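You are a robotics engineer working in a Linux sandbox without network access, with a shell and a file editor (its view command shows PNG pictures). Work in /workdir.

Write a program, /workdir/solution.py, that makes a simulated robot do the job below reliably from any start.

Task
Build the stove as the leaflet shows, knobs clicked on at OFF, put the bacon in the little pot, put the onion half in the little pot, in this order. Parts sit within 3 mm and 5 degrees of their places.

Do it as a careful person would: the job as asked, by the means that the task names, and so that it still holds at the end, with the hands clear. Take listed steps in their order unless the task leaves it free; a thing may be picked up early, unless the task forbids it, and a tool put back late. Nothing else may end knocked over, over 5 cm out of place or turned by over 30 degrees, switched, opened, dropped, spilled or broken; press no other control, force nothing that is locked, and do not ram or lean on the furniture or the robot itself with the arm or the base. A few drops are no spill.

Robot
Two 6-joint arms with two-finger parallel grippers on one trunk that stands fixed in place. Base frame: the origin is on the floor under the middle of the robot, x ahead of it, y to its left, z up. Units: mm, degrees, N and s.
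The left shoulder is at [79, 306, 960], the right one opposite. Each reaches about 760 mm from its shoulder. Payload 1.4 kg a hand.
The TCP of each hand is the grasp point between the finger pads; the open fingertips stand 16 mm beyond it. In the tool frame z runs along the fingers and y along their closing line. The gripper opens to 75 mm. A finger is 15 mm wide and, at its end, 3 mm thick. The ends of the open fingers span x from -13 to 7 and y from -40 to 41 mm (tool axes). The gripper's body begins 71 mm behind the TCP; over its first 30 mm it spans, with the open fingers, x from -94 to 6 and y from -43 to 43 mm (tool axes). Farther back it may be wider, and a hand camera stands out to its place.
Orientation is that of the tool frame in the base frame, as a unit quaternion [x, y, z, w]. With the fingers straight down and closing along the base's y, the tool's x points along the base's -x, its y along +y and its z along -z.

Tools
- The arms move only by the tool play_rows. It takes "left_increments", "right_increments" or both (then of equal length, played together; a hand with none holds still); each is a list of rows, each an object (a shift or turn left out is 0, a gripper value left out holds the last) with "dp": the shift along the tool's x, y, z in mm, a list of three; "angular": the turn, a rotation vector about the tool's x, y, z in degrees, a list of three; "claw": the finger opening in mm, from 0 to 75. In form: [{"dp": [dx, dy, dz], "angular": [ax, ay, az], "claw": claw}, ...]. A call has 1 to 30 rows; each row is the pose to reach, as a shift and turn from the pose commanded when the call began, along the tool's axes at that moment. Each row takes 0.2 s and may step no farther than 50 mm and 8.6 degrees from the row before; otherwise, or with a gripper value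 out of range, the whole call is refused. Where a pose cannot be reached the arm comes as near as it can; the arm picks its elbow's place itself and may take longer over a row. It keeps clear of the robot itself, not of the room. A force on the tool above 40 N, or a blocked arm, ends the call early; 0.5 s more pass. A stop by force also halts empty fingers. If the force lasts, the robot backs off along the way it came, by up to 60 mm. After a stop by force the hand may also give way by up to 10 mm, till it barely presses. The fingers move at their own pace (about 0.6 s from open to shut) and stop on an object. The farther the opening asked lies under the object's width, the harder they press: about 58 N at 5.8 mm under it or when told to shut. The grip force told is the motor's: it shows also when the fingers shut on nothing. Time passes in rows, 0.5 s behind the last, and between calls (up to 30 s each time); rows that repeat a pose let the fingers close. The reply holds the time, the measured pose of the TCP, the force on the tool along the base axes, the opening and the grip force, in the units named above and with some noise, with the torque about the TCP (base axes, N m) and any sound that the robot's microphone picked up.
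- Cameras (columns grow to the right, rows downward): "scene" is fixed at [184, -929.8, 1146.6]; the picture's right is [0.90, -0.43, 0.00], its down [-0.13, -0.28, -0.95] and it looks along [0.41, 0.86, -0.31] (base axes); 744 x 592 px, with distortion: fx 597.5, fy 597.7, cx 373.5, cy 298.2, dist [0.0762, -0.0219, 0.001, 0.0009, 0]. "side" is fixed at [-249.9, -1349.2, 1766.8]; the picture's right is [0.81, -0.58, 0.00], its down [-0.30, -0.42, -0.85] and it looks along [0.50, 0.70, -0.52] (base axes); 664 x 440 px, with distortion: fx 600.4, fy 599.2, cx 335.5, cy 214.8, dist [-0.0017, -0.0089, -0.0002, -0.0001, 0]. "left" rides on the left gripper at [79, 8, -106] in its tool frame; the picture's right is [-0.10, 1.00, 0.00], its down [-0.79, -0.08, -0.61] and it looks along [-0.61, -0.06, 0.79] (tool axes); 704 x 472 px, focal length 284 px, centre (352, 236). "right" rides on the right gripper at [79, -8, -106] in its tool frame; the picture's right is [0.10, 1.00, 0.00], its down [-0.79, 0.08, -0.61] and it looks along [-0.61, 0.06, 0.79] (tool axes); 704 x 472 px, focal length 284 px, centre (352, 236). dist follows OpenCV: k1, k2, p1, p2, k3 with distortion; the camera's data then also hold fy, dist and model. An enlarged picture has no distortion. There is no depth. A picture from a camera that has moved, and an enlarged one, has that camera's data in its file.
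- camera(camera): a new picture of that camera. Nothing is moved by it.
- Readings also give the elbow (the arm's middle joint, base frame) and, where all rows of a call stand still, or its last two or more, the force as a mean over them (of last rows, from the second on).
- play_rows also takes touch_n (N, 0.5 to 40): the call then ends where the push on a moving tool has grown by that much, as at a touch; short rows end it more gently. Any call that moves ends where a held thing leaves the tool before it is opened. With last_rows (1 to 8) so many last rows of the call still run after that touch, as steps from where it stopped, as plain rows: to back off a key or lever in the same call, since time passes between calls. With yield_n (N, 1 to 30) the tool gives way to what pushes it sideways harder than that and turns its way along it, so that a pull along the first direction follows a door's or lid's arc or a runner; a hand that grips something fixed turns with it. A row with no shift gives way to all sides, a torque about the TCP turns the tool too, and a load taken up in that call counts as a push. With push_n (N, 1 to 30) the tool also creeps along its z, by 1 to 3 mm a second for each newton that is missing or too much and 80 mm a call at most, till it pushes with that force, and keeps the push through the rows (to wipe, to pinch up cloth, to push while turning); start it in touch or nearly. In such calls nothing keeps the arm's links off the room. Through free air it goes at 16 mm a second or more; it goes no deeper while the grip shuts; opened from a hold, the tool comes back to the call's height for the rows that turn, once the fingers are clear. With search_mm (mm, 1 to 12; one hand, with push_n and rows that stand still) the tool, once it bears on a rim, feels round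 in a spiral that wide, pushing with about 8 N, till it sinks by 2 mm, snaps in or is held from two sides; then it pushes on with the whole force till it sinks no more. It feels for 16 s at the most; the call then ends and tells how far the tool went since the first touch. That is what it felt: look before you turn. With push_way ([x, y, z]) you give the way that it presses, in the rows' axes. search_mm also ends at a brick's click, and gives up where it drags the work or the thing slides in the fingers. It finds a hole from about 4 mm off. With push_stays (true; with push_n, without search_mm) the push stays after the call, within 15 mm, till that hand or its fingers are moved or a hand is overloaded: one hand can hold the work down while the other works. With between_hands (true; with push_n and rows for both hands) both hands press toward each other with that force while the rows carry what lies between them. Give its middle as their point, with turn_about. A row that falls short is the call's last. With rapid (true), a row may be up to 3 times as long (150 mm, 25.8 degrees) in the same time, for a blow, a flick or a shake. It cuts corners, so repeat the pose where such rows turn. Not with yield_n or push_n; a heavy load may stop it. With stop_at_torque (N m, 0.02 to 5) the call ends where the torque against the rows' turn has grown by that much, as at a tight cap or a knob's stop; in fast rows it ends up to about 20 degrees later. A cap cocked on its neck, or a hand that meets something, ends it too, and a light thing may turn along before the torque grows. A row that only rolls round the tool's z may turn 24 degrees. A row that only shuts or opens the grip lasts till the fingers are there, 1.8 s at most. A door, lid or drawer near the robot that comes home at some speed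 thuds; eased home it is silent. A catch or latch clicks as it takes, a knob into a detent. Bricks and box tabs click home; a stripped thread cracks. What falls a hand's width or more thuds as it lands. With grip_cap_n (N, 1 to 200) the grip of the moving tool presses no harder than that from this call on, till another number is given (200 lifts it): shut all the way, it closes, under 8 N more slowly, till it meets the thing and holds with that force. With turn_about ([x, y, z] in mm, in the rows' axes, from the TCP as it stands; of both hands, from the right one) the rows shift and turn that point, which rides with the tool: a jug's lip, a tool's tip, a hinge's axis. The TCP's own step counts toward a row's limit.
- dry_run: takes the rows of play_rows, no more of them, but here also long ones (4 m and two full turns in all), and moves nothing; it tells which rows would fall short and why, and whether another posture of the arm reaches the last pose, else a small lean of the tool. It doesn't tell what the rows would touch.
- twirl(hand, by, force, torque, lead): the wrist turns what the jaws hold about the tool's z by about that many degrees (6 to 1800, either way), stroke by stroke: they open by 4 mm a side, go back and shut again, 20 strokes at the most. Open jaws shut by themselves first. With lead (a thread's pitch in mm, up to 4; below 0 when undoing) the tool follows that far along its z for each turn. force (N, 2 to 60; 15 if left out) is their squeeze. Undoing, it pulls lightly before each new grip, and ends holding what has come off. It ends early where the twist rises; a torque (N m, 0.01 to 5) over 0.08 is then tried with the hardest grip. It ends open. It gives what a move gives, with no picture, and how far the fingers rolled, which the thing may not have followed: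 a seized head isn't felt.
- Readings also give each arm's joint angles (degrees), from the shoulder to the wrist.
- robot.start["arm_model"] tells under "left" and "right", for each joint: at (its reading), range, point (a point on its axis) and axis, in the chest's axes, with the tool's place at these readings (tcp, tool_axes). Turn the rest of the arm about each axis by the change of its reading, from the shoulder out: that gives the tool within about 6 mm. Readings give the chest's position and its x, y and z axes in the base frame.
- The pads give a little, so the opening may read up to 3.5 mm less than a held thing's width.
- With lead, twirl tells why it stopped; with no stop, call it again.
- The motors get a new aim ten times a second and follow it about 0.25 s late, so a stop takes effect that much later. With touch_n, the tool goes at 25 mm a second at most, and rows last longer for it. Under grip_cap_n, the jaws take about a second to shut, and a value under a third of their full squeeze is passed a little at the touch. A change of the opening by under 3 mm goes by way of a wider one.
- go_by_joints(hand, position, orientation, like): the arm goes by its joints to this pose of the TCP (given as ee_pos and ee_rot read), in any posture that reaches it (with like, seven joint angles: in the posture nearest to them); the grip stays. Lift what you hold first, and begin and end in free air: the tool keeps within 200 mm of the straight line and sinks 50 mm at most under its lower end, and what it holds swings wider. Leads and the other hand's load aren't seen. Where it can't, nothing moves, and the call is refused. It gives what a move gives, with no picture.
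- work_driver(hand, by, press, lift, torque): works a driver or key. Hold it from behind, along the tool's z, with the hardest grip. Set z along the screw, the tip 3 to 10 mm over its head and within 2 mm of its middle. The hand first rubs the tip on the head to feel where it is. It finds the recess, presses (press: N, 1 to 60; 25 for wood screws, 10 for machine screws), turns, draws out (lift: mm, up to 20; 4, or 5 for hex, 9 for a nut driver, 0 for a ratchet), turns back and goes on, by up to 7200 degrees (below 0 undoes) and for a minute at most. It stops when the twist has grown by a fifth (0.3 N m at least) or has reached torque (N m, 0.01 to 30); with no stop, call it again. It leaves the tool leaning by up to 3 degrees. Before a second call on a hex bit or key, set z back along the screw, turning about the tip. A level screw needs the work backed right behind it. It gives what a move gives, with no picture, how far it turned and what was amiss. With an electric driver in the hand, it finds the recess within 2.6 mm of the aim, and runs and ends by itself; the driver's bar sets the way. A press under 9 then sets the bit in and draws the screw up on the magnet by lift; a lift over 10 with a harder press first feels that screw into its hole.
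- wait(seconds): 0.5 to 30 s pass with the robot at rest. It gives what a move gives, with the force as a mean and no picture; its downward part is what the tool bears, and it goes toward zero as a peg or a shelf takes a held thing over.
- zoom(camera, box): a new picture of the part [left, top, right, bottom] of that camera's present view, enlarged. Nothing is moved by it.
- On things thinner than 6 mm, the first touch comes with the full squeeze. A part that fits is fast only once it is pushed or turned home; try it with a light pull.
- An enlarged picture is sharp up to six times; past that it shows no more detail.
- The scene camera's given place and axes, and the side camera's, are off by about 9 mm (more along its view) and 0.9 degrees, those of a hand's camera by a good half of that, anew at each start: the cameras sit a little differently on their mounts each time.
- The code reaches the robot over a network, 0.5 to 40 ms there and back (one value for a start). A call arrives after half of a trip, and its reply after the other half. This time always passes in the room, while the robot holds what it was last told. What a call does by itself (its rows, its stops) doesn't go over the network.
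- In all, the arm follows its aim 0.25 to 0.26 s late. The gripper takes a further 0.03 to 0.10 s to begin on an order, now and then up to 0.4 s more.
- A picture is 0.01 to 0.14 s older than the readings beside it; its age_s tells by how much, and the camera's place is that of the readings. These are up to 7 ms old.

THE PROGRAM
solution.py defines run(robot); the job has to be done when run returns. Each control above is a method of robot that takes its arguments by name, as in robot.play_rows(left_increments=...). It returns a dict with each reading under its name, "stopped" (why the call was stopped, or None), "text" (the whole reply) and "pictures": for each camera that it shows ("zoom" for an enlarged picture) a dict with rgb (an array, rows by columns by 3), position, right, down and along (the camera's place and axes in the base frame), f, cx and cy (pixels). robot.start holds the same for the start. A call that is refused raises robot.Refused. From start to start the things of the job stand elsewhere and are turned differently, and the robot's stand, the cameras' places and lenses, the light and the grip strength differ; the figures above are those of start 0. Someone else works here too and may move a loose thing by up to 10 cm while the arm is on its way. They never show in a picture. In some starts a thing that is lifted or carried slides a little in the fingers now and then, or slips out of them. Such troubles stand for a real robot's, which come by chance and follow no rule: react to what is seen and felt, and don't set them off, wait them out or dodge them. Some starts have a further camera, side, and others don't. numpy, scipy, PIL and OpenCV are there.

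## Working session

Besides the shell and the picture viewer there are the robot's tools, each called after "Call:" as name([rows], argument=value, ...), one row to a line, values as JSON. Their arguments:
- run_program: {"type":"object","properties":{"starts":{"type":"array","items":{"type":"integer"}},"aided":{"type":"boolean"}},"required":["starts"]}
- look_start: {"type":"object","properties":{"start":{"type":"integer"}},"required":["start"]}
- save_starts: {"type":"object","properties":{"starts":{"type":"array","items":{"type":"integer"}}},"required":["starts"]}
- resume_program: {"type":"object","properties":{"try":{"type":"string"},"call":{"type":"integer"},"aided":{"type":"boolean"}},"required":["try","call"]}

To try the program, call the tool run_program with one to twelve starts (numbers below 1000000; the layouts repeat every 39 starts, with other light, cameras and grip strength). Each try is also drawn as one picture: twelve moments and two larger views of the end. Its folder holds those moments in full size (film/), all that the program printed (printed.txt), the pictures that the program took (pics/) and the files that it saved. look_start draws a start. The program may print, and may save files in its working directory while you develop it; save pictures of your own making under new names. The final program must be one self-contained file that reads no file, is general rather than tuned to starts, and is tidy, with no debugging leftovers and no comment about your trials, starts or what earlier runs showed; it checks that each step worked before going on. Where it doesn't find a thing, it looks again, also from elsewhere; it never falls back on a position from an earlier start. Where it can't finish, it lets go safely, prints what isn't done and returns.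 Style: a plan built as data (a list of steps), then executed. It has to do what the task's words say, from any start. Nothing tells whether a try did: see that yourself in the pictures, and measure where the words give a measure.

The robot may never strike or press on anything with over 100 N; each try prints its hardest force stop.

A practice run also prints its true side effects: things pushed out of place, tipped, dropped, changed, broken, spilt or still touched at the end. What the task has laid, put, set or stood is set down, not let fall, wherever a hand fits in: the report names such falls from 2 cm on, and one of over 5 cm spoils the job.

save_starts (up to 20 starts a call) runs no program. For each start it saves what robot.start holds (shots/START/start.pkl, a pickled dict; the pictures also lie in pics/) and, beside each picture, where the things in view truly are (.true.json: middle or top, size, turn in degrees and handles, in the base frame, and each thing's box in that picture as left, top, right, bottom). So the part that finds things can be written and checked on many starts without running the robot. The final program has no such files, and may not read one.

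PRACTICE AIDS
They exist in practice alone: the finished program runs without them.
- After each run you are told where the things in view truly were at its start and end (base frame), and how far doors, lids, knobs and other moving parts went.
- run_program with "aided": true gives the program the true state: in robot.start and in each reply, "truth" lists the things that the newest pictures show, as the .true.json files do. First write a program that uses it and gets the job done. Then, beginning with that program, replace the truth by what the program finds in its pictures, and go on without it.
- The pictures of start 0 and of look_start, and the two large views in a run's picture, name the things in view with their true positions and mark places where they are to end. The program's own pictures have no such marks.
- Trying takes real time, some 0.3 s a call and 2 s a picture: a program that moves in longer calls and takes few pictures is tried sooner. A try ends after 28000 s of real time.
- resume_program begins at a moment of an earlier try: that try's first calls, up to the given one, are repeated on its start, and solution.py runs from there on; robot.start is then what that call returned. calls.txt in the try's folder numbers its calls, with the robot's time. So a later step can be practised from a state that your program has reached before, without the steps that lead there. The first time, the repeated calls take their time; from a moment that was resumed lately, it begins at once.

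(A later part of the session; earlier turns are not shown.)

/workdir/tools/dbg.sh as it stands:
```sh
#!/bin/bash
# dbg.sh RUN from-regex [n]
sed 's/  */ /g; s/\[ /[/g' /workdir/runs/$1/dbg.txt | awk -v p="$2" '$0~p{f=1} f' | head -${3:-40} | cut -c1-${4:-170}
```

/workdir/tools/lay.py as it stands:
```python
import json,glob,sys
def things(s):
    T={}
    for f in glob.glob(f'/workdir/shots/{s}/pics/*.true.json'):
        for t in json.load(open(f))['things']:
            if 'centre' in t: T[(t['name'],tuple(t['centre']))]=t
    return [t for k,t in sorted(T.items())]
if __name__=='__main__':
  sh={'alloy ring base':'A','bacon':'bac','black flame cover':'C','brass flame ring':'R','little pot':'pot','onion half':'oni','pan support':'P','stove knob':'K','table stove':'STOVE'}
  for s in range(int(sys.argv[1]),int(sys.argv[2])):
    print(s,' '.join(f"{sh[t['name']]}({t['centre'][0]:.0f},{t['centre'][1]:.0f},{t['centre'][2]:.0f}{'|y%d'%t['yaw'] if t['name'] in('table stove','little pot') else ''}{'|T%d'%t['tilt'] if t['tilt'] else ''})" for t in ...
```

View /workdir/view/f.png

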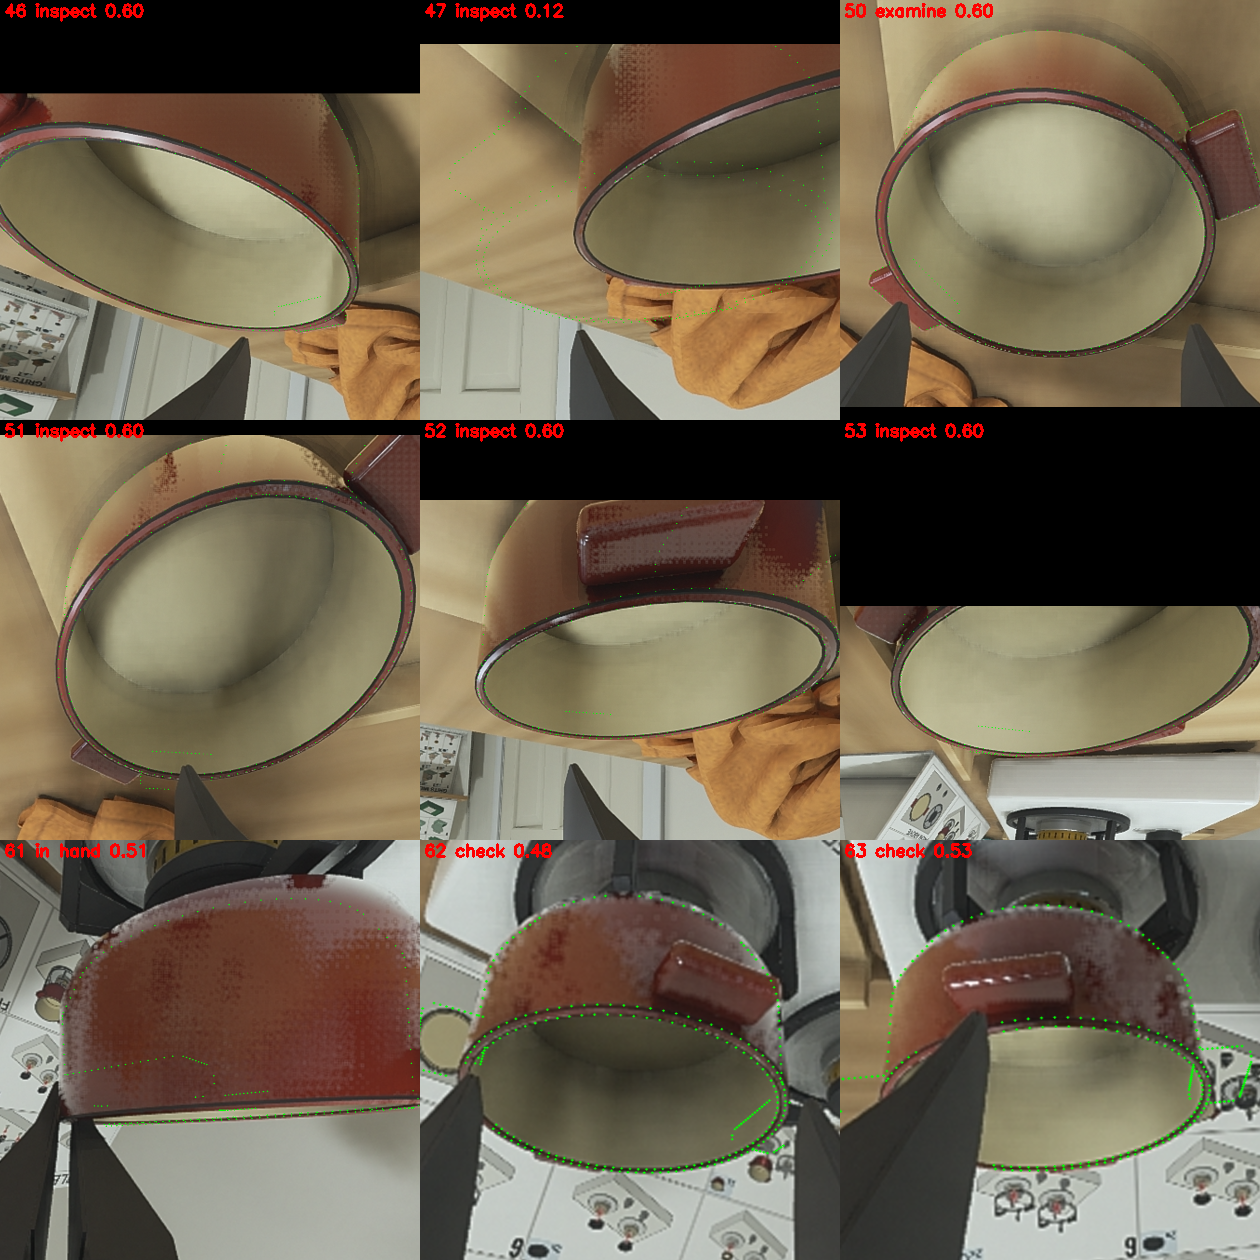

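```bash
cd /workdir; cat src/20_shapes_core.py src/30_vision_core.py src/35_colours.py
```

```text
# ---------------------------------------------------------------- shapes

class Shape:
    """A rigid thing in its own frame: the edges that a camera sees, and the solids that hide them.

    An edge sample is a row of: point, tangent, the normals of its two faces, the radius by which it
    is rounded, its weight as an outline and its weight as a crease.
    """

    def __init__(self, spacing):
        self.spacing = spacing
        self.edges = np.zeros((0, 15))
        self.cones = []
        self.solids = []

    def add_edges(self, *columns):
        count = len(columns[0])
        parts = [np.broadcast_to(c, (count, 3)) for c in columns[:4]]
        parts += [np.full((count, 1), float(c)) for c in columns[4:]]
        self.edges = np.vstack([self.edges, np.hstack(parts)])

    def line(self, a, b, normal, other, radius=0.0, crease=1.0, spacing=None):
        a, b = np.asarray(a, float), np.asarray(b, float)
        count = max(1, round(length(b - a) / (spacing or self.spacing)))
        points = a + (np.arange(count)[:, None] + 0.5) / count * (b - a)
        self.add_edges(points, unit(b - a), normal, other, radius, 1.0, crease)

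    def lathe(self, profile, at=(0, 0, 0), spacing=None):
        """A solid of revolution. Its profile is a closed loop of (radius, height, crease weight) that runs
        outward along the underside, up the outside and inward over the top."""
        at, spacing = np.asarray(at, float), spacing or self.spacing
        loop = np.array(profile, float)
        along = np.roll(loop[:, :2], -1, 0) - loop[:, :2]
        normals = unit(along[:, ::-1] * [1, -1])
        for i, (radius, height, crease) in enumerate(loop):
            if radius > 0 and crease >= 0:
                count = 4 * max(3, round(radius * math.pi / 2 / spacing))
                angle = (np.arange(count) + 0.5) * 2 * math.pi / count
                out = np.c_[np.cos(angle), np.sin(angle), np.zeros(count)]
                faces = [n[0] * out + n[1] * UP for n in (normals[i - 1], normals[i])]
                self.add_edges(at + radius * out + height * UP, np.cross(UP, out), *faces, 0.0, 1.0, crease)
            if normals[i, 0] > 0.3 and length(along[i]) > 0.6 * spacing:
                self.cones.append((at, loop[i, :2], along[i], normals[i], round(length(along[i]) / spacing)))
        low, size = loop[:, 1].min(), np.array([loop[:, 0].max(), np.ptp(loop[:, 1])])
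        mask = np.zeros((int(size[1] * 4) + 5, int(size[0] * 4) + 3), np.uint8)
        cv2.fillPoly(mask, [np.round((loop[:, :2] - [0, low - 0.5]) * 4).astype(np.int32)], 1)
        inside = cv2.distanceTransform(mask, cv2.DIST_L2, 3) > 2.2

        def hides(points, eye):
            rays = unit(eye - points)
            middle, reach = at + (low + size[1] / 2) * UP, math.hypot(size[0], size[1] / 2)
            nearest = ((middle - points) * rays).sum(1)
            half = reach ** 2 - ((middle - points) ** 2).sum(1) + nearest ** 2
            hit = np.flatnonzero((half > 0) & (nearest + reach > 0))
            half = np.sqrt(half[hit])
            first, last = np.maximum(nearest[hit] - half, 0.8), np.maximum(nearest[hit] + half, 0.8)
            steps = first[:, None] + (last - first)[:, None] * np.linspace(0, 1, 48) ** 1.3
            probe = points[hit, None] + rays[hit, None] * steps[..., None] - at
            col = np.minimum(np.hypot(probe[..., 0], probe[..., 1]) * 4 + 0.5, mask.shape[1] - 1)
            row = np.clip((probe[..., 2] - low + 0.5) * 4 + 0.5, 0, mask.shape[0] - 1)
            hidden = np.zeros(len(points), bool)
            hidden[hit] = inside[row.astype(int), col.astype(int)].any(1)
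            return hidden

        self.solids.append(hides)
        return self

    def prism(self, outline, low, high, frame=np.eye(4), radius=0.0, crease=1.0, foot=True):
        """A convex outline (counter-clockwise, in the frame's x and y) drawn out from low to high."""
        outline = np.array(outline, float)
        sides = unit((np.roll(outline, -1, 0) - outline)[:, ::-1] * [1, -1])
        before = np.roll(sides, 1, 0)
        core = outline - radius * (sides + before) / (1 + (sides * before).sum(1, keepdims=True))
        rotation = frame[:3, :3]
        normals, axis = np.c_[sides, np.zeros(len(sides))] @ rotation.T, rotation[:, 2]
        bottom, top = (carry(frame, np.c_[core, np.full(len(core), z)]) for z in (low + radius, high - radius))
        for i in range(len(core)):
            self.line(bottom[i], top[i], normals[i - 1], normals[i], radius, crease)
            self.line(top[i - 1], top[i], normals[i - 1], axis, radius, crease)
            if foot:
                self.line(bottom[i - 1], bottom[i], normals[i - 1], -axis, radius, crease)
        planes = np.vstack([normals, axis, -axis])
        offsets = (planes * np.vstack([top, top[0], bottom[0]])).sum(1) + 0.6 * radius - 0.3
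        self.solids.append(convex_solid(planes, offsets))
        return self

    def box(self, x, y, z, **more):
        return self.prism([(x[0], y[0]), (x[1], y[0]), (x[1], y[1]), (x[0], y[1])], *z, **more)

    def hides(self, points, eye):
        hidden = np.zeros(len(points), bool)
        for solid in self.solids:
            hidden |= solid(points, eye)
        return hidden

    def contour(self, eye):
        """Points, tangents and weights of the edges in sight from the eye, and for outlines the way out."""
        e = self.edges
        sight = unit(eye - e[:, :3])
        first, second = (e[:, 6:9] * sight).sum(1) > 0, (e[:, 9:12] * sight).sum(1) > 0
        between = unit(e[:, 6:9] + e[:, 9:12])
        across = unit(np.cross(e[:, 3:6], sight))
        across *= np.sign((across * between).sum(1, keepdims=True))
        outline = (first != second)[:, None]
        weights = np.where(first != second, e[:, 13], e[:, 14] * (first & second))
        rows = [np.c_[e[:, :3] + e[:, 12:13] * np.where(outline, across, between), e[:, 3:6], across * outline, weights]]
        for at, start, along, normal, count in self.cones:
            x, y, z = eye - at
            cosine = (start[0] - normal[1] * (z - start[1]) / normal[0]) / max(math.hypot(x, y), 1e-6)
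            if abs(cosine) < 1:
                steps = start + (np.arange(count)[:, None] + 0.5) / count * along
                for side in (-1, 1):
                    angle = math.atan2(y, x) + side * math.acos(cosine)
                    basis = np.array([[math.cos(angle), math.sin(angle), 0], UP])
                    rest = np.r_[unit(along) @ basis, normal @ basis, 1.0]
                    rows.append(np.c_[at + steps @ basis, np.tile(rest, (count, 1))])
        rows = np.vstack(rows)
        rows = rows[rows[:, 9] > 0]
        return rows[~self.hides(rows[:, :3], eye)]


def convex_solid(planes, offsets):
    """The test whether the solid planes @ p <= offsets lies between points and an eye."""
    def hides(points, eye):
        room = offsets - points @ planes.T
        rate = (eye - points) @ planes.T
        meet = room / np.where(np.abs(rate) < 1e-9, 1e-9, rate)
        enters = np.where(rate < 0, meet, 0.0).max(1).clip(0)
        leaves = np.where(rate >= 0, meet, 1.0).min(1).clip(None, 1)
        return enters < leaves
    return hides


# ---------------------------------------------------------------- fitting shapes to pictures

class View:
    """A picture with its camera. frame is the camera's pose: x right, y down, z along the view."""

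    def __init__(self, picture, frame=None, blind=None):
        self.rgb = np.ascontiguousarray(picture["rgb"])
        self.f, self.centre = picture["f"], np.array([picture["cx"], picture["cy"]])
        if picture.get("dist") is not None:
            lens = np.array([[self.f, 0, picture["cx"]], [0, picture.get("fy", self.f), picture["cy"]], [0, 0, 1]])
            ideal = np.array([[self.f, 0, picture["cx"]], [0, self.f, picture["cy"]], [0, 0, 1]])
            self.rgb = cv2.undistort(self.rgb, lens, np.asarray(picture["dist"], float), None, ideal)
        self.frame = camera_frame(picture) if frame is None else frame
        self.size = np.array(self.rgb.shape[1::-1])
        self.blind = np.zeros(self.rgb.shape[:2], np.uint8) if blind is None else blind
        self.tones = np.log(self.rgb.astype(np.float32) + DARKNESS) @ TONE_AXES
        self.blurred, self.colours = {}, None

    def pixels(self, points):
        """Pixels of points that are given in the camera's own axes."""
        return points[..., :2] / np.maximum(points[..., 2:], 1.0) * self.f + self.centre - HALF_PIXEL

    def project(self, points):
        return self.pixels(carry(inverse(self.frame), points))

    def rays(self, pixels):
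        flat = (np.asarray(pixels, float) - self.centre + HALF_PIXEL) / self.f
        return np.concatenate([flat, np.ones_like(flat[..., :1])], -1) @ self.frame[:3, :3].T

    def on_level(self, pixels, height):
        rays = self.rays(pixels)
        return self.frame[:3, 3] + rays * (height - self.frame[2, 3]) / np.minimum(rays[..., 2:], -1e-3)

    def shows(self, pixels, margin=2):
        inside = ((pixels >= margin) & (pixels <= self.size - 1 - margin)).all(-1)
        whole = np.clip(np.round(pixels), 0, self.size - 1).astype(int)
        return inside & (self.blind[whole[..., 1], whole[..., 0]] == 0)

    def smooth(self, sigma):
        sigma = round(2 * sigma) / 2
        if sigma not in self.blurred:
            self.blurred[sigma] = cv2.GaussianBlur(self.rgb.astype(np.float32) + DARKNESS, (0, 0), max(sigma, 0.5))
        return self.blurred[sigma]

    def contour(self, bodies, others=()):
        """The visible edges of bodies, a list of (shape, pose), in the base frame."""
        eye, rows = self.frame[:3, 3], []
        for i, (shape, frame) in enumerate(bodies):
            part = shape.contour(carry(inverse(frame), eye))
            part[:, :9] = (part[:, :9].reshape(-1, 3) @ frame[:3, :3].T).reshape(-1, 9)
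            part[:, :3] += frame[:3, 3]
            local = carry(inverse(self.frame), part[:, :3])
            part = part[(local[:, 2] > 20) & self.shows(self.pixels(local))]
            for other, place in [*bodies[:i], *bodies[i + 1:], *others]:
                back = inverse(place)
                part = part[~other.hides(carry(back, part[:, :3]), carry(back, eye))]
            rows.append(part)
        return np.vstack(rows)

    def edge_geometry(self, rows):
        """For contour rows: pixels, unit normals there, and pixels along the normal for each mm of shift."""
        local = carry(inverse(self.frame), rows[:, :3])
        sheet = np.cross(local, rows[:, 3:6] @ self.frame[:3, :3])
        sheet /= np.maximum(np.linalg.norm(sheet[:, :2], axis=1, keepdims=True), 1e-9)
        rate = (sheet * self.f / local[:, 2:]) @ self.frame[:3, :3].T
        flip = np.where((rate * rows[:, 6:9]).sum(1, keepdims=True) < 0, -1.0, 1.0)
        return self.pixels(local), sheet[:, :2] * flip, rate * flip

    def edge_strength(self, pixels, normals, step, count):
        """How much the picture changes across the normals, at count steps to either side."""
        line = pixels[:, None] + normals[:, None] * step * np.arange(-count - 1, count + 2)[:, None]
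        aside = normals[:, None, ::-1] * [1, -1] * step * 1.5
        image = self.smooth(0.7 * step)
        samples = [cv2.remap(image, (line + k * aside).astype(np.float32), None, cv2.INTER_LINEAR,
                             borderMode=cv2.BORDER_REPLICATE) for k in (-1, 0, 1)]
        mean = sum(samples) / 3
        level = 0.75 * maximum_filter(mean, (1, 9, 1))[:, 1:-1]
        across = np.linalg.norm((mean[:, 2:] - mean[:, :-2]) / level @ TONE_AXES, axis=2)
        along = np.linalg.norm((samples[2] - samples[0])[:, 1:-1] / level @ TONE_AXES, axis=2) / 1.5
        return np.maximum(across - along, 0) * self.shows(line[:, 1:-1], 1)

    def edge_peaks(self, pixels, normals, step, count):
        """Offsets (px) of the edges near each sample, and how far each is to be believed (0 to 1)."""
        g = self.edge_strength(pixels, normals, step, count + 2)
        left, mid, right = g[:, 1:-3], g[:, 2:-2], g[:, 3:-1]
        peak = (mid > left) & (mid >= right) & (left > 0) & (right > 0)
        fine = np.clip(0.5 * (left - right) / np.minimum(left - 2 * mid + right, -1e-6), -0.5, 0.5)
        sharp = np.maximum(mid - 0.6 * np.minimum(g[:, :-4], g[:, 4:]), 0)
        belief = peak * sharp ** 2 / (sharp ** 2 + FAINT_EDGE ** 2) * (0.6 + 0.4 * np.minimum(sharp / 0.4, 1))
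        return (np.arange(-count, count + 1) + fine) * step, belief


TONE_AXES = np.array([[0.58, 1.2, 0.7], [0.58, 0.0, -1.4], [0.58, -1.2, 0.7]], np.float32)
DARKNESS, FAINT_EDGE = 14, 0.045
HALF_PIXEL = 0.5


def camera_frame(picture):
    axes = np.array([picture["right"], picture["down"], picture["along"]]).T
    return pose(Rotation.from_matrix(axes).as_matrix(), picture["position"])


def spread(mm, degrees):
    """Covariance of a step from its standard deviations (numbers, or one for each axis)."""
    return np.diag(np.r_[np.broadcast_to(mm, 3), np.broadcast_to(degrees, 3)] ** 2.0)


Fit = namedtuple("Fit", "frame score count covariance")


def refine(views, bodies, frame, prior, others=(), reach=3.0, start=None):
    """Move a group of bodies, given as (shape, pose in the group), from frame onto the edges in the views.

    prior is the covariance of the step from frame; reach (mm) is how far off the edges may lie.
    """
    current = frame if start is None else start
    stiffness = np.linalg.inv(prior)
    widths = [reach * 0.5 ** k for k in range(8) if reach * 0.5 ** k > 0.3] + [0.25]
    for width in widths:
        placed = [(shape, current @ inner) for shape, inner in bodies]
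        found = []
        for view in views:
            rows = view.contour(placed, others)
            if len(rows) < 8:
                continue
            pixels, normals, rate = view.edge_geometry(rows)
            scale = np.median(np.linalg.norm(rate, axis=1))
            sigma = max(width * scale, 0.7)
            step = max(1.0, min(sigma / 2, 0.5 * scale))
            offsets, belief = view.edge_peaks(pixels, normals, step, int(3 * sigma / step) + 2)
            jacobian = np.c_[rate, np.radians(np.cross(rows[:, :3] - current[:3, 3], rate))]
            found.append((jacobian / sigma, offsets / sigma, belief, rows[:, 9]))
        if not found:
            return Fit(frame, 0.0, 0, prior)
        gone, step = difference(current, frame), np.zeros(6)
        for _ in range(6):
            normal, pull, matched = stiffness.copy(), -stiffness @ gone, 0.0
            for jacobian, offsets, belief, weights in found:
                near = belief * np.exp(-0.5 * (offsets - (jacobian @ step)[:, None]) ** 2)
                total = near.sum(1)
                trust = weights * total / (total + 0.25) * SAMPLE_WORTH
                normal += (jacobian.T * trust) @ jacobian
                pull += jacobian.T @ (trust * (near * offsets).sum(1) / (total + 1e-9))
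                matched += weights @ near.max(1)
            step = np.linalg.solve(normal, pull)
        current = nudged(current, step)
    count = sum(weights.sum() for *_, weights in found)
    return Fit(current, matched / count, count, np.linalg.inv(normal))


SAMPLE_WORTH = 0.5


def edge_field(tones):
    """For each pixel, a vector at twice the angle of the edge there; it is 1 long at a clear edge."""
    gx, gy = (cv2.Sobel(cv2.GaussianBlur(tones, (0, 0), 0.6), cv2.CV_32F, *d, scale=0.25) for d in ((1, 0), (0, 1)))
    xx, yy, xy = (gx * gx).sum(2), (gy * gy).sum(2), (gx * gy).sum(2)
    return np.dstack([xx - yy, 2 * xy]) / (xx + yy + 0.15 ** 2)[..., None]


def slide(view, bodies, frames, reach, others=(), grain=1.0, keep=3):
    """Try each of the frames at all shifts across the view within reach (mm); give the best as (score, frame)."""
    middle = carry(inverse(view.frame), frames[0][:3, 3])
    scale = view.f / max(middle[2], 40.0)
    cell = max(1.0, grain * scale)
    size = np.round(view.size / cell).astype(int)
    seen = cv2.resize((view.blind == 0).astype(np.float32), tuple(size), interpolation=cv2.INTER_AREA) > 0.99
    field = edge_field(cv2.resize(view.tones, tuple(size), interpolation=cv2.INTER_AREA)) * seen[..., None]
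    far = int(reach * scale / cell) + 1
    field = cv2.copyMakeBorder(field.astype(np.float32), far, far, far, far, cv2.BORDER_CONSTANT)
    windows = np.lib.stride_tricks.sliding_window_view(field, (2 * far + 1, 2 * far + 1), (0, 1))
    grid = np.mgrid[-far:far + 1, -far:far + 1]
    penalty = 0.06 * (grid ** 2).sum(0) / far ** 2
    results = []
    for frame in frames:
        rows = view.contour([(shape, frame @ inner) for shape, inner in bodies], others)
        if len(rows) < 8:
            continue
        pixels, normals, _ = view.edge_geometry(rows)
        col, row = np.clip((pixels + 0.5) * size / view.size, 0, size - 1).astype(int).T
        wanted = np.c_[normals[:, 0] ** 2 - normals[:, 1] ** 2, 2 * normals[:, 0] * normals[:, 1]] * rows[:, 9:]
        scores = np.tensordot(wanted.astype(np.float32), windows[row, col], 2) / (rows[:, 9].sum() + 10) - penalty
        tops = np.argwhere(scores >= cv2.dilate(scores, np.ones((5, 5))))
        for top in sorted(tops, key=lambda t: -scores[tuple(t)])[:keep]:
            local = carry(inverse(view.frame), frame[:3, 3])
            moved = local + np.r_[(top[::-1] - far) * cell * local[2] / view.f, 0]
            results.append((scores[tuple(top)], pose(frame[:3, :3], carry(view.frame, moved))))
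    return sorted(results, key=lambda result: -result[0])[:keep]


# ---------------------------------------------------------------- telling things by their colours

# Tones (brightness, warmth, pinkness) less those of the wood round about, with their spreads.
COLOURS = {
    "board": ((0.1, -0.02, -0.014), (0.35, 0.11, 0.018)),
    "table": ((-0.1, 0.02, 0.014), (0.35, 0.11, 0.018)),
    "black": ((-1.25, -0.45, 0.065), (0.4, 0.12, 0.03)),
    "grey": ((-0.1, -0.4, 0.045), (0.35, 0.1, 0.03)),
    "white": ((0.8, -0.42, 0.04), (0.3, 0.1, 0.035)),
    "cream": ((0.2, -0.2, -0.03), (0.4, 0.08, 0.025)),
    "brass": ((-0.45, 0.52, -0.22), (0.45, 0.2, 0.07)),
    "red": ((-0.6, 0.2, 0.25), (0.45, 0.2, 0.09)),
    "brown": ((-1.0, -0.2, 0.125), (0.35, 0.11, 0.03)),
}
PLAIN_WOOD, WOOD_SPREAD = np.float32([8.5, 0.5, -0.09]), np.float32([0.7, 0.085, 0.035])


def colour_maps(view):
    """For each colour, how surely each pixel has it, whatever the light and the camera's cast."""
    if view.colours is None:
        tones = cv2.GaussianBlur(view.tones, (0, 0), 1)
        small, wood = tones[::8, ::8], PLAIN_WOOD.copy()
        wood[1] = np.clip(np.percentile(small[..., 1], 88), 0.35, 0.75)
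        for _ in range(3):
            share = np.exp(-0.5 * (((small - wood) / WOOD_SPREAD) ** 2).sum(2, keepdims=True)) + 1e-9
            wood = (small * share).sum((0, 1)) / share.sum()
        near = cv2.GaussianBlur(np.dstack([small * share, share]), (0, 0), view.f / 45) + 0.02 * np.r_[wood, 1]
        tones = tones - cv2.resize((near[..., :3] / near[..., 3:]).astype(np.float32), tuple(view.size))
        odds = {name: (1 + (((tones - np.float32(mean)) / np.float32(width)) ** 2).sum(2) / 8) ** -6
                for name, (mean, width) in COLOURS.items()}
        total = sum(odds.values()) + 0.002
        view.colours = {name: value / total for name, value in odds.items()}
    return view.colours


def colour_match(views, probes, origins, yaws):
    """How well the views bear out a thing, from 0 to 1, by yaw and by the rows and columns of its origins.

    probes lists (points, colours); colours that begin with "not" are to be absent.
    """
    match = np.ones((len(yaws), *origins.shape[:2]))
    for points, colours in probes:
        sums = np.zeros((*match.shape, 2))
        for view in views:
            free = np.float32(view.blind == 0)
            share = sum(colour_maps(view)[name] for name in colours.split() if name != "not")
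            image = np.dstack([free * (1 - share if colours.startswith("not") else share), free])
            local = carry(inverse(view.frame), origins).astype(np.float32)[:, :, None]
            nearness = np.minimum((300 / np.linalg.norm(local, axis=3)) ** 3, 1.5)
            for total, yaw in zip(sums, yaws):
                pixels = view.pixels(local + np.float32(points @ rot_z(yaw).T @ view.frame[:3, :3]))
                samples = cv2.remap(image, np.float32(pixels).reshape(len(origins), -1, 2), None, cv2.INTER_NEAREST)
                total += samples.reshape(pixels.shape).mean(2) * nearness
        match *= (sums[..., 0] + 0.003) / (sums[..., 1] + 0.03)
    return match


def floor_grid(low, high, step):
    """Points of a grid between two corners, as rows by columns by (x, y)."""
    return np.dstack(np.meshgrid(*[np.arange(a, b, step) for a, b in zip(low, high)], indexing="ij"))


def outline_match(views, outline, origins, yaws):
    """How well the views bear out a level outline, given by its corners, in the same form as colour_match."""
    step = origins[1, 0, 0] - origins[0, 0, 0]
    size = int(np.abs(outline[:, :2]).max() / step * 1.2)
    corner = origins[0, 0, :2] - size * step
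    grid = floor_grid(corner, origins[-1, -1, :2] + (size + 0.5) * step, step)
    grid = np.dstack([grid, np.full(grid.shape[:2], origins[0, 0, 2] + outline[0, 2])])
    sums = np.zeros((*grid.shape[:2], 3), np.float32)
    for view in views:
        pixels = view.project(grid)
        seen = cv2.erode(np.uint8(view.shows(pixels)), np.ones((5, 5)))
        field = edge_field(cv2.remap(cv2.GaussianBlur(view.tones, (0, 0), 1), np.float32(pixels), None, cv2.INTER_LINEAR))
        nearness = np.minimum((350 / np.linalg.norm(grid - view.frame[:3, 3], axis=2)) ** 3, 1)
        sums += np.dstack([field, np.ones_like(seen)]) * (seen * nearness)[..., None]
    field = cv2.GaussianBlur(sums[..., :2] / (sums[..., 2:] + 0.3), (0, 0), 0.7)
    matches = []
    for yaw in yaws:
        pattern, corners = np.zeros((2 * size + 1, 2 * size + 1, 2), np.float32), outline @ rot_z(yaw).T
        for ends in zip(corners, np.roll(corners, 1, 0)):
            angle = -2 * math.radians(heading(ends[1] - ends[0]))
            cv2.line(pattern, *(np.round(np.array(ends)[:, 1::-1] / step).astype(int) + size),
                     (math.cos(angle), math.sin(angle)))
        matches.append(cv2.matchTemplate(field, pattern, cv2.TM_CCORR) / (pattern ** 2).sum())
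    return np.array(matches)


def likely_places(matches, origins, yaws, keep):
    """The best few (match, pose) for a thing, from its matches on a grid of origins."""
    tops = np.argwhere(matches >= maximum_filter(matches, (3, 7, 7), mode=("wrap", "nearest", "nearest")))
    tops = tops[np.argsort(-matches[tuple(tops.T)])[:keep]]
    return [(matches[k, i, j], pose(rot_z(yaws[k]), origins[i, j])) for k, i, j in tops]
```

```bash
cd /workdir; for f in runs/0{12,13,14,15,16,17,18,19,20,21,23,24}_start*/dbg.txt; do awk -v f=$f '/^ leg/{leg=$2" "$3" "$4} /^TROUBLE.*left the tool/{print f, leg, $9,$10,$11}' $f; done; cat runs/024_start1/printed.txt | head -30; ls runs/024_start1
```

```text
runs/015_start12/dbg.txt brass ring left row 10 (left
runs/015_start9/dbg.txt brass ring left row 9 (left
runs/017_start12/dbg.txt pan support left stopped in row
runs/017_start4/dbg.txt little pot left stopped in row
runs/024_start1/dbg.txt little pot right stopped in row
runs/024_start3/dbg.txt little pot left stopped in row
runs/024_start4/dbg.txt alloy base left stopped in row
the right arm did not get there: stopped in row 11 (right hand): the held thing left the tool; the commanded pose is now the measured one
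the little pot is not where it was
no hold on the little pot was found
the fingers did not get round the little pot
the little pot does not sit right
the little pot is not where it was
not done: put the little pot on the right support
not done: put the bacon in the little pot
not done: put the onion half in the little pot
not done: see that the little pot still sits right
calls.txt
dbg.txt
film
film.png
log.pkl
pics
printed.txt
solution.pyawk: fatal: cannot open file `runs/016_start*/dbg.txt' for reading: No such file or directory
```

```bash
cd /workdir; for s in 3 4 5 0; do echo == $s; tools/dbg.sh 024_start$s "STEP put the little pot" 200 150 | grep -v "line up\|take miss\|candidate" | awk '/STEP put the bacon/{exit} 1' | head -44; done
```

```text
== 3
STEP put the little pot on the right support 482.59
 leg little pot left 6.42 tilt 44.00 final True [43.04 63.52 56.72 16.19 92.05 2.81] [13.98 21.55 106.36 11.18 73.49 -18.09]
 inspect #46 little pot 0.60 300 [-0.51 1.9 0.49 0.59 0.38 0.36] lean 0.66 z 750.51
 leg little pot left 3.95 tilt 44.00 final True [43.05 63.92 55.47 17.72 92.43 2.96] [13.98 21.55 106.36 11.18 73.49 -18.09]
 gripped 4.80 3.50 59.70 [0.52 0.38 -0.22 0.38 -0.49 -0.25]
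 in hand #47 little pot 0.36 228 [0.51 -3.2 4.81 5. -0.68 -0.03] lean 4.04 z 857.38
TROUBLE the little pot does not show in the hand
 lowered [1.49 -1.81 5.96 -0.37 -0.49 -0.12] (-6.90 6.40 -1.90)
 lowered [1.37 -1.7 5.8 -0.35 -0.46 -0.12] (-5.20 3.80 -0.70)
 leg little pot left 7.12 tilt 44.00 final True [30.79 64.93 52.22 18.91 84.01 -5.97] [0.33 34.95 85.22 22.97 64.89 -29.45]
 inspect #48 little pot 0.59 283 [-6.85 -2.44 -9.31 1.18 1.13 39.33] lean 0.96 z 750.43
 leg little pot left 7.51 tilt 41.00 final True [37.29 63. 54.63 27.6 110.53 25.59] [0.69 39.1 76.55 32.14 63.82 -34.89]
 inspect #49 little pot 0.61 297 [0.91 -1.01 0.3 0.13 -0.32 50.67] lean 0.72 z 750.73
 leg little pot left 10.61 tilt 41.00 final True [32.91 65.91 50.06 24.2 92.14 2.99] [20.38 35.78 79.39 58.71 130.43 79.58]
 inspect #50 little pot 0.59 313 [-0.14 0.86 -0.27 -0.63 0.08 -82.4 ] lean 0.58 z 750.46
 leg little pot left 5.32 tilt 41.00 final True [32.62 66.42 49.08 24.54 90.67 0.71] [0.97 36.68 80.89 28.19 66.75 -30.06]
 gripped 4.70 3.50 60.50 [0.8 -2.07 -0.33 -0.94 0.03 -0.55]
 REPLY stopped in row 13 (left hand): the held thing left the tool; the commanded pose is now the measured one (stopped in row 13 (left hand): the hel
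TROUBLE the left arm did not get there: stopped in row 13 (left hand): the held thing left the tool; the commanded pose is now the measured one
 leg little pot left 9.63 tilt 41.00 final True [39.98 62.3 56.71 22.96 75.9 -16.63] [7.03 27.14 94.08 36.42 54.99 -54.05]
 inspect #51 little pot 0.63 253 [4.43 10.01 -1.19 -0.02 -0.09 16.51] lean 0.50 z 749.27
 leg little pot left 8.16 tilt 41.00 final True [41.66 64.5 53.09 22.32 87.55 -2.48] [7.03 27.14 94.08 36.42 54.99 -54.05]
 gripped 3.70 3.50 59.80 [1.45 -0.45 -0.92 0.34 -0.72 0.63]
 in hand #52 little pot 0.58 224 [2.77 -3.42 -1.41 4.48 -0.54 1.17] lean 3.08 z 860.11
 stove 0.54 219.90 [-1.26 0.12 -0.5 0.33 0.22 -0.17]
 lowered [-0.65 0.22 0.08 -0.19 0.22 0.09] (-4.50 -0.50 -3.90)
 stove 0.58 1163.60 [-0.09 -0.01 -0.3 -0.02 -0.05 0. ]
 check #53 little pot 0.62 317 [-0.21 0.61 0.22 0.41 0.69 -13.22] lean 0.80 z 843.91
 stove 0.61 1548.60 [0.06 -0.3 0.83 -0.2 -0.2 0.01]
 check #54 little pot 0.59 280 [-0.37 0.01 0.74 -0.27 0.28 -13.81] lean 0.39 z 844.32
TROUBLE the little pot does not sit right
 leg little pot left 3.61 tilt 8.00 final True [5.51 49.95 51.15 73.5 95.37 37.91] [6.23 45.79 58.74 71.27 96.47 52.48]
 inspect #55 little pot 0.56 337 [1.04 -1.26 -0.41 -0.78 -1.25 -0.73] lean 1.11 z 843.91
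 leg little pot left 2.74 tilt 8.00 final True [5.3 48.18 54.71 70.32 94.61 37.05] [6.23 45.79 58.74 71.27 96.47 52.48]
 gripped 5.30 3.50 59.60 [-1.36 -1.14 -0.99 -0.39 0.31 -0.52]
 in hand #56 little pot 0.57 237 [-4.46 2.39 3.27 -2.57 -4.01 -2.16] lean 4.82 z 859.41
 stove 0.62 1289.20 [0.58 -0.91 1.03 -0.02 -0.36 -0.01]
 lowered [-1.42 0.34 -0.09 0.19 0.12 -0.3 ] (-2.50 0.90 -3.20)
 stove 0.57 1174.60 [0.45 -0.2 0.1 -0.08 -0.09 -0. ]
 check #57 little pot 0.60 315 [-1.06 -0.19 0.23 0.44 0.36 -1.2 ] lean 0.57 z 843.82
== 4
STEP put the little pot on the right support 616.53
 leg little pot right 14.30 tilt 22.00 final False [6.31 57.68 59.31 43.88 100.94 27.98] [24.76 47.48 78.55 33.7 82.32 -18.82]
 inspect #49 little pot 0.57 294 [-0.63 -1.31 -0.41 0.08 0.72 -0.32] lean 0.32 z 752.07
 leg little pot right 11.89 tilt 22.00 final False [6.14 58.47 57.7 45.43 100.84 28.17] [24.76 47.48 78.55 33.7 82.32 -18.82]
 gripped 4.90 3.50 60.20 [-0.64 -0.4 -0.51 0.09 0.4 0.15]
 in hand #50 little pot 0.53 279 [2.66 -2.63 4.28 2.91 -0.19 -1.83] lean 4.12 z 761.24
 stove 0.55 258.50 [-1.03 -1.7 -0.57 -0.1 -0.22 -0.4 ]
 lowered [-0.03 -0.86 0.14 0.27 -0.14 0.32] (-2.40 -0.50 -2.30)
 leg little pot left 4.52 tilt 33.00 final True [45.91 44.64 87.15 16.18 88.13 -3.2 ] [19.33 45.98 62.96 40.62 78.82 -17.64]
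 inspect #51 little pot 0.56 346 [0.92 0.07 -0.2 -0.69 0.78 -0.23] lean 0.53 z 752.71
 leg little pot left 2.18 tilt 33.00 final True [45.31 44.67 86.87 16.48 86.81 -3.35] [19.33 45.98 62.96 40.62 78.82 -17.64]
 gripped 5.00 3.50 60.30 [1.89 0.16 -0.02 0.48 -0.98 0.1 ]
 in hand #52 little pot 0.59 270 [0.67 -2.84 1.15 -0.23 -0.08 -4.16] lean 2.94 z 855.52
 stove 0.54 367.50 [-2.86 -2.3 -0.93 0.3 0.32 -0.16]
 lowered [-0.11 0.09 0.26 0.32 -0.36 0.05] (-2.10 0.40 -1.20)
 stove 0.56 1343.10 [-0.61 0.59 0.98 -0.2 -0.41 -0.05]
 check #53 little pot 0.58 317 [1.8 0.75 0.62 -0.15 0.14 0.28] lean 0.20 z 844.80
 stove 0.61 1602.70 [-0.33 0.4 1.07 -0.4 -0.39 -0.17]
 check #54 little pot 0.60 304 [1.41 0.87 0.42 -0.45 0.11 0.58] lean 0.46 z 844.09
== 5
STEP put the little pot on the right support 564.36
 leg little pot left 12.03 tilt 47.00 final True [39.06 68.87 46.91 20.82 107.35 17.79] [17.95 25.47 99.8 26.4 128.25 48.19]
 inspect #47 little pot 0.62 280 [-1.85 0.75 -0.56 -0.14 0.58 -39.78] lean 0.75 z 751.82
 leg little pot left 12.76 tilt 47.00 final True [43.49 69.92 44.96 19.64 81.64 -6.76] [25. 51.74 55.51 49.72 131.32 56.47]
 inspect #48 little pot 0.61 274 [0.99 0.42 0.12 -0.72 0.22 -67.99] lean 0.76 z 751.95
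 leg little pot left 8.41 tilt 47.00 final True [37.44 69.94 44.88 20.63 100.69 10.96] [-0.43 35.06 86.91 19.28 62.05 -29.77]
 inspect #49 little pot 0.61 280 [-1.46 -0.27 -0.52 -1.73 0.72 -134.04] lean 0.83 z 751.43
 leg little pot left 12.80 tilt 50.00 final True [42.3 68.22 48.6 22.94 119.6 29.87] [-1.93 49.92 60.52 44.69 45.43 -55.86]
 inspect #50 little pot 0.61 298 [-0.02 -0.89 -0.73 -2.04 0.42 -142.93] lean 0.77 z 750.70
 leg little pot left 12.89 tilt 53.00 final True [34.37 68.76 51.98 7.57 85.72 -2.3 ] [19.87 24.17 105.09 18.49 133.66 46.9 ]
 inspect #51 little pot 0.54 334 [0.68 -0.09 -0.94 0.37 -0.11 24.41] lean 0.71 z 749.76
TROUBLE no hold on the little pot was found
 leg little pot left 13.80 tilt 47.00 final True [39.02 69.36 46.21 21.47 106.92 17.64] [17.95 25.47 99.8 26.4 128.25 48.19]
 inspect #52 little pot 0.60 288 [-0.36 0.86 2.37 1.66 -0.28 128.91] lean 0.76 z 752.12
 leg little pot left 13.04 tilt 50.00 final True [40.85 65.6 55. 13.13 70.61 -16.12] [25.82 50.29 59.55 45.56 134.14 55.96]
 inspect #53 little pot 0.61 267 [0.72 0.31 -1.99 -0.76 0.29 -73.13] lean 0.78 z 750.14
 leg little pot left 7.64 tilt 50.00 final True [44.4 68.49 50.13 12.67 86.08 -2.45] [9.26 20.71 110.55 7.06 60.29 -28.5 ]
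TROUBLE the fingers did not get round the little pot
 leg little pot left 13.37 tilt 53.00 final True [46.36 69.65 49.77 9.11 95.46 5.03] [11.91 19.16 115.95 -4.1 68.23 -17.38]
 inspect #54 little pot 0.62 291 [-0.36 0.5 0.27 0.05 0.04 6. ] lean 0.84 z 750.40
 leg little pot left 12.56 tilt 53.00 final True [47.39 72.9 42.92 13.48 100.96 9.45] [11.91 19.16 115.95 -4.1 68.23 -17.38]
 gripped 4.60 3.50 53.80 [2.69 -1.69 4.8 -0.26 -1.02 0.76]
 REPLY stopped in row 29 (left hand): the arm was blocked; the commanded pose is now the measured one (stops so far: 1 stopped in row 29 (left hand): 
TROUBLE the left arm did not get there: stopped in row 29 (left hand): the arm was blocked; the commanded pose is now the measured one
 REPLY stopped in row 9 (left hand): the arm was blocked; the commanded pose is now the measured one (stops so far: 2 stopped in row 9 (left hand): th
 REPLY None (heard: thud stops so far: 2) (heard stops so far)
 REPLY None (stops so far: 2) (stops so far)
 leg little pot left 15.39 tilt 47.00 final True [38.64 70.21 43.44 27.72 61.92 -28.8 ] [1.54 35.61 82.2 55.24 43.41 -79.74]
 REPLY None (stops so far: 2) (stops so far)
 REPLY None (stops so far: 2) (stops so far)
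 inspect #55 little pot 0.24 322 [-33.01 2.93 -3.58 -3.6 7.04 -90.08] lean 7.09 z 746.82
TROUBLE the little pot is not where it was
 REPLY None (stops so far: 2) (stops so far)
 REPLY None (stops so far: 2) (stops so far)
 REPLY None (stops so far: 2) (stops so far)
 REPLY None (stops so far: 2) (stops so far)
 REPLY None (stops so far: 2) (stops so far)
 REPLY None (stops so far: 2) (stops so far)
 REPLY None (stops so far: 2) (stops so far)
 REPLY None (stops so far: 2) (stops so far)
 REPLY None (stops so far: 2) (stops so far)
 examine #58 little pot 0.62 0 [1.27 -0.53 -1.09 -0.14 -0.48 36.65] lean 0.49 z 751.08
 leg little pot left 8.31 tilt 37.00 final True [39.43 61.66 56.3 28.24 105.31 21.44] [14.65 28.95 90.32 38.36 119.33 48.99]
 REPLY None (stops so far: 2) (stops so far)
== 0
STEP put the little pot on the right support 980.65
 leg little pot right 23.62 tilt 44.00 final False [-6.8 64.51 55.29 18.03 72.5 -4.32] [21.15 58.85 64.45 32.57 127.1 52.57]
 REPLY None (stops so far: 1) (stops so far)
 REPLY None (stops so far: 1) (stops so far)
 REPLY None (stops so far: 1) (stops so far)
 REPLY None (stops so far: 1) (stops so far)
 inspect #60 little pot 0.60 297 [-2.86 -5.15 7.01 0.3 -0.11 -0.39] lean 10.14 z 754.07
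 leg little pot right 20.87 tilt 41.00 final False [-7.27 66.4 48.28 26.17 72.46 -5.12] [24.74 56.49 67.34 36.64 125.97 57.99]
 REPLY None (stops so far: 1) (stops so far)
 REPLY None (stops so far: 1) (stops so far)
 gripped 4.90 3.50 57.60 [1.48 -0.29 -0.3 -0.27 -0.22 -0.4 ]
 REPLY None (stops so far: 1) (stops so far)
 in hand #61 little pot 0.58 250 [2.24 2.55 2.68 -0.2 -0.66 4.27] lean 3.23 z 760.70
 stove 0.53 474.10 [2.03 -2.52 -0.31 0.41 -0.24 -0.25]
 REPLY None (stops so far: 1) (stops so far)
 REPLY None (stops so far: 1) (stops so far)
 REPLY None (stops so far: 1) (stops so far)
 REPLY None (stops so far: 1) (stops so far)
 REPLY None (stops so far: 1) (stops so far)
 REPLY None (stops so far: 1) (stops so far)
 lowered [3.32 1.89 6.37 0.99 -0.68 -0.2 ] (-5.70 -2.00 -0.80)
 REPLY None (stops so far: 1) (stops so far)
 lowered [3.67 1.53 5.48 0.81 -0.48 0.01] (-5.90 -2.70 0.30)
 REPLY None (stops so far: 1) (stops so far)
 REPLY None (stops so far: 1) (stops so far)
 REPLY None (stops so far: 1) (stops so far)
 leg little pot right 9.28 tilt 53.00 final True [12.92 31.33 125.56 -26.71 68.47 -16.71] [27.69 59.32 48.95 20.28 78.92 -8.14]
 REPLY None (stops so far: 1) (stops so far)
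 inspect #62 little pot 0.61 300 [-0.26 0.99 -0.69 -0.62 0.92 -0.62] lean 0.27 z 753.41
 leg little pot right 6.92 tilt 53.00 final True [13.5 31.46 124.4 -24.83 69.64 -16.21] [27.69 59.32 48.95 20.28 78.92 -8.14]
 REPLY None (stops so far: 1) (stops so far)
 REPLY None (stops so far: 1) (stops so far)
 gripped 4.80 3.50 58.20 [1.85 0.12 1.4 -0.01 -0.25 -0.09]
 REPLY None (stops so far: 1) (stops so far)
 in hand #63 little pot 0.53 198 [2.55 3.03 1.06 1.81 -0.57 5.19] lean 3.51 z 873.50
 stove 0.59 1064.80 [-2.63 -2.36 -2.58 -0.26 0.3 0.02]
 REPLY None (stops so far: 1) (stops so far)
 REPLY None (stops so far: 1) (stops so far)
 REPLY None (stops so far: 1) (stops so far)
 REPLY None (stops so far: 1) (stops so far)
 REPLY None (stops so far: 1) (stops so far)
 lowered [-0.73 0.11 -0.98 -0.2 0.05 -0.03] (-2.90 -1.40 -2.70)
 REPLY None (stops so far: 1) (stops so far)
 REPLY None (stops so far: 1) (stops so far)
```

```bash
cd /workdir; tools/dbg.sh 024_start4 "STEP put the bacon" 200 150 | grep -v "line up\|take miss\|candidate\|REPLY None" | head -60; python tools/lay.py 4 5
```

```text
STEP put the bacon in the little pot 751.46
 leg bacon left 5.79 tilt 41.00 final True [52.13 48.94 91.59 -0.38 92.87 4. ] [15.25 51.62 63.24 25.14 86.85 -3.66]
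 inspect #55 bacon 0.62 205 [3.85 -0.25 -0.82 0.18 -0.37 1.72] lean 0.50 z 750.35
 leg bacon left 3.57 tilt 41.00 final True [52.23 49.54 90.69 -0.09 94.35 5.13] [15.25 51.62 63.24 25.14 86.85 -3.66]
 gripped 28.20 30.00 10.80 [-0.58 0.38 -1.32 -0.21 0.17 0.04]
 in hand #56 bacon 0.71 90 [-0.81 0.15 2.03 -0.64 0.85 -0.69] lean 1.15 z 917.49
 stove 0.52 42.00 [1.97 -1.58 -2.09 -0.41 -0.15 0.04]
 lowered [0.15 -0.55 -0.77 0.6 -0.24 -0.05] (-0.40 0.30 2.50)
 stove 0.57 582.80 [-0.51 0.14 0.41 -0.01 -0.29 0.29]
 check #57 bacon 0.68 0 [-0.04 -1.96 -1.75 -0.03 0.49 -0.77] lean 0.49 z 845.91
STEP put the onion half in the little pot 812.42
 leg onion half right 27.61 tilt 8.00 final False [17.08 53.67 74.46 44.2 89.35 -2.9 ] [37.37 55.32 70.95 46.17 89.31 -2.6 ]
 inspect #58 onion half 0.81 102 [0.34 -1.09 -0.97 -0.01 0.06 -0. ] lean 0.20 z 749.62
 leg onion half right 25.32 tilt 8.00 final False [16.94 53.83 74.4 44.16 89.32 -3.04] [37.37 55.32 70.95 46.17 89.31 -2.6 ]
 gripped 39.70 44 9.40 [1.97 0.28 -0.37 0.75 -0.01 -0.11]
 in hand #59 onion half 0.68 79 [0.19 -0.1 -1.36 0.03 -0.73 -0.02] lean 0.18 z 768.12
 stove 0.00 0 [-583.68 -224.67 -793.76 0. 0. 90.16]
 lowered [0.53 -1.05 -1.05 -0.09 -0.22 -0.02] (-3.80 -2.10 3.30)
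 leg onion half left 15.52 tilt 28.00 final True [40.92 44.96 94.6 12.96 90.26 0.91] [15.63 51.98 54.96 46.02 87.91 -3.98]
 inspect #60 onion half 0.60 103 [1.58 -1.07 0.36 0.06 0.28 -19.97] lean 0.05 z 750.94
 leg onion half left 13.04 tilt 28.00 final True [40.82 45.41 93.56 13.8 90.06 0.93] [15.63 51.98 54.96 46.02 87.91 -3.98]
 gripped 40.90 44 13.30 [0.93 1.93 -2.2 0.15 -0.2 0.15]
 in hand #61 onion half 0.68 76 [0.44 -0.11 -0.05 -0. 1.63 0.12] lean 2.06 z 920.60
 stove 0.52 666.40 [-0.75 -0.04 0.43 0.08 -0.09 0.19]
 lowered [0.13 -0.44 -2.56 -0.07 0.01 0.21] (0.90 -0.10 1.70)
 stove 0.55 969.40 [-0.36 0. 1. -0.09 -0.08 0.05]
 check #62 onion half 0.70 0 [-0.49 -0.21 -13.98 -0.03 -0.16 -19.85] lean 0.17 z 847.39
STEP see that the little pot still sits right 968.34
 stove 0.56 1364.60 [-0.2 -0.13 0.65 -0.26 -0.43 -0.07]
 check #63 little pot 0.56 298 [2.44 -1.38 0.8 -0.29 0.28 1.79] lean 0.41 z 843.93
 stove 0.62 1591.00 [-0.08 -0.07 1.26 -0.38 -0.42 -0.2 ]
 check #64 little pot 0.61 304 [2.12 -0.89 0.41 -0.37 0.02 1.94] lean 0.37 z 843.22
TROUBLE the little pot does not sit right
 leg little pot left 4.69 tilt 33.00 final True [19.7 46.65 62.28 40.64 79.9 -15.54] [19.19 45.97 63.67 39.96 78.72 -17.72]
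 inspect #65 little pot 0.53 348 [-0.5 0.27 0.45 -0.02 -0.22 0.03] lean 0.15 z 843.67
 leg little pot left 2.58 tilt 33.00 final True [19.73 46.19 63.08 40.08 79.98 -15.52] [19.19 45.97 63.67 39.96 78.72 -17.72]
 gripped 4.80 3.50 59.80 [1.93 -0.72 1.33 -0.19 -0.59 0.13]
 in hand #66 little pot 0.39 268 [6.88 -13.56 0.82 1.83 0.51 -3.94] lean 4.64 z 852.39
 stove 0.58 211.80 [-0.71 0.8 0.21 0.31 0.17 0.15]
 lowered [-0.49 -0.07 5.67 -0.33 -0.3 0.56] (-1.90 0.50 -3.70)
 lowered [-0.06 -0.22 4.31 -0.33 -0.28 0.57] (-5.20 0.80 -1.30)
 stove 0.57 1360.90 [0.15 0.32 0.36 -0.17 -0.38 -0.04]
 check #67 little pot 0.57 306 [0.14 13.01 0.52 -0.48 0.35 -0.87] lean 0.60 z 843.16
 stove 0.61 1694.30 [0.02 -0.42 1.24 -0.4 -0.35 -0.12]
 check #68 little pot 0.57 261 [-1.38 17.06 -0.61 0.74 1.29 1.03] lean 1.49 z 841.82
TROUBLE the little pot does not sit right
 leg little pot left 4.86 tilt 33.00 final True [19.18 50.55 56.24 42.56 80.47 -17.6 ] [19.16 46.02 63.77 39.85 78.68 -17.73]
 inspect #69 little pot 0.51 346 [-3.93 -1.08 1.15 -1.26 0.96 -2.08] lean 0.20 z 842.97
 leg little pot left 3.08 tilt 33.00 final True [18.47 49.89 56.67 43.59 77.75 -19.24] [19.16 46.02 63.77 39.85 78.68 -17.73]
 gripped 4.70 3.50 60.20 [0.84 -0.48 0.26 0.26 -0.48 -0.66]
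 in hand #70 little pot 0.59 270 [0.22 -3.13 1.5 1.45 -0.09 -2.75] lean 3.88 z 853.75
 stove 0.55 317.90 [-0.49 0.54 0.59 0.13 0.06 0.06]
 lowered [-2.25 0.2 -0.88 0.01 0.43 0.03] (-5.00 1.30 -3.60)
 stove 0.55 1292.90 [0.09 0.32 0.35 -0.16 -0.39 -0.03]
 check #71 little pot 0.56 327 [0.69 -1.57 0.52 -0.46 0.32 0.33] lean 0.57 z 842.78
4 A(393,469,758) A(563,458,758) bac(404,-131,762) C(388,185,747) C(480,-83,756) R(404,46,753|T15) R(422,309,746) pot(622,-199,777|y11) oni(498,-165,763) P(401,626,774) P(612,620,774) K(365,-28,753) K(545,26,762) STOVE(585,225,775|y-90)
```

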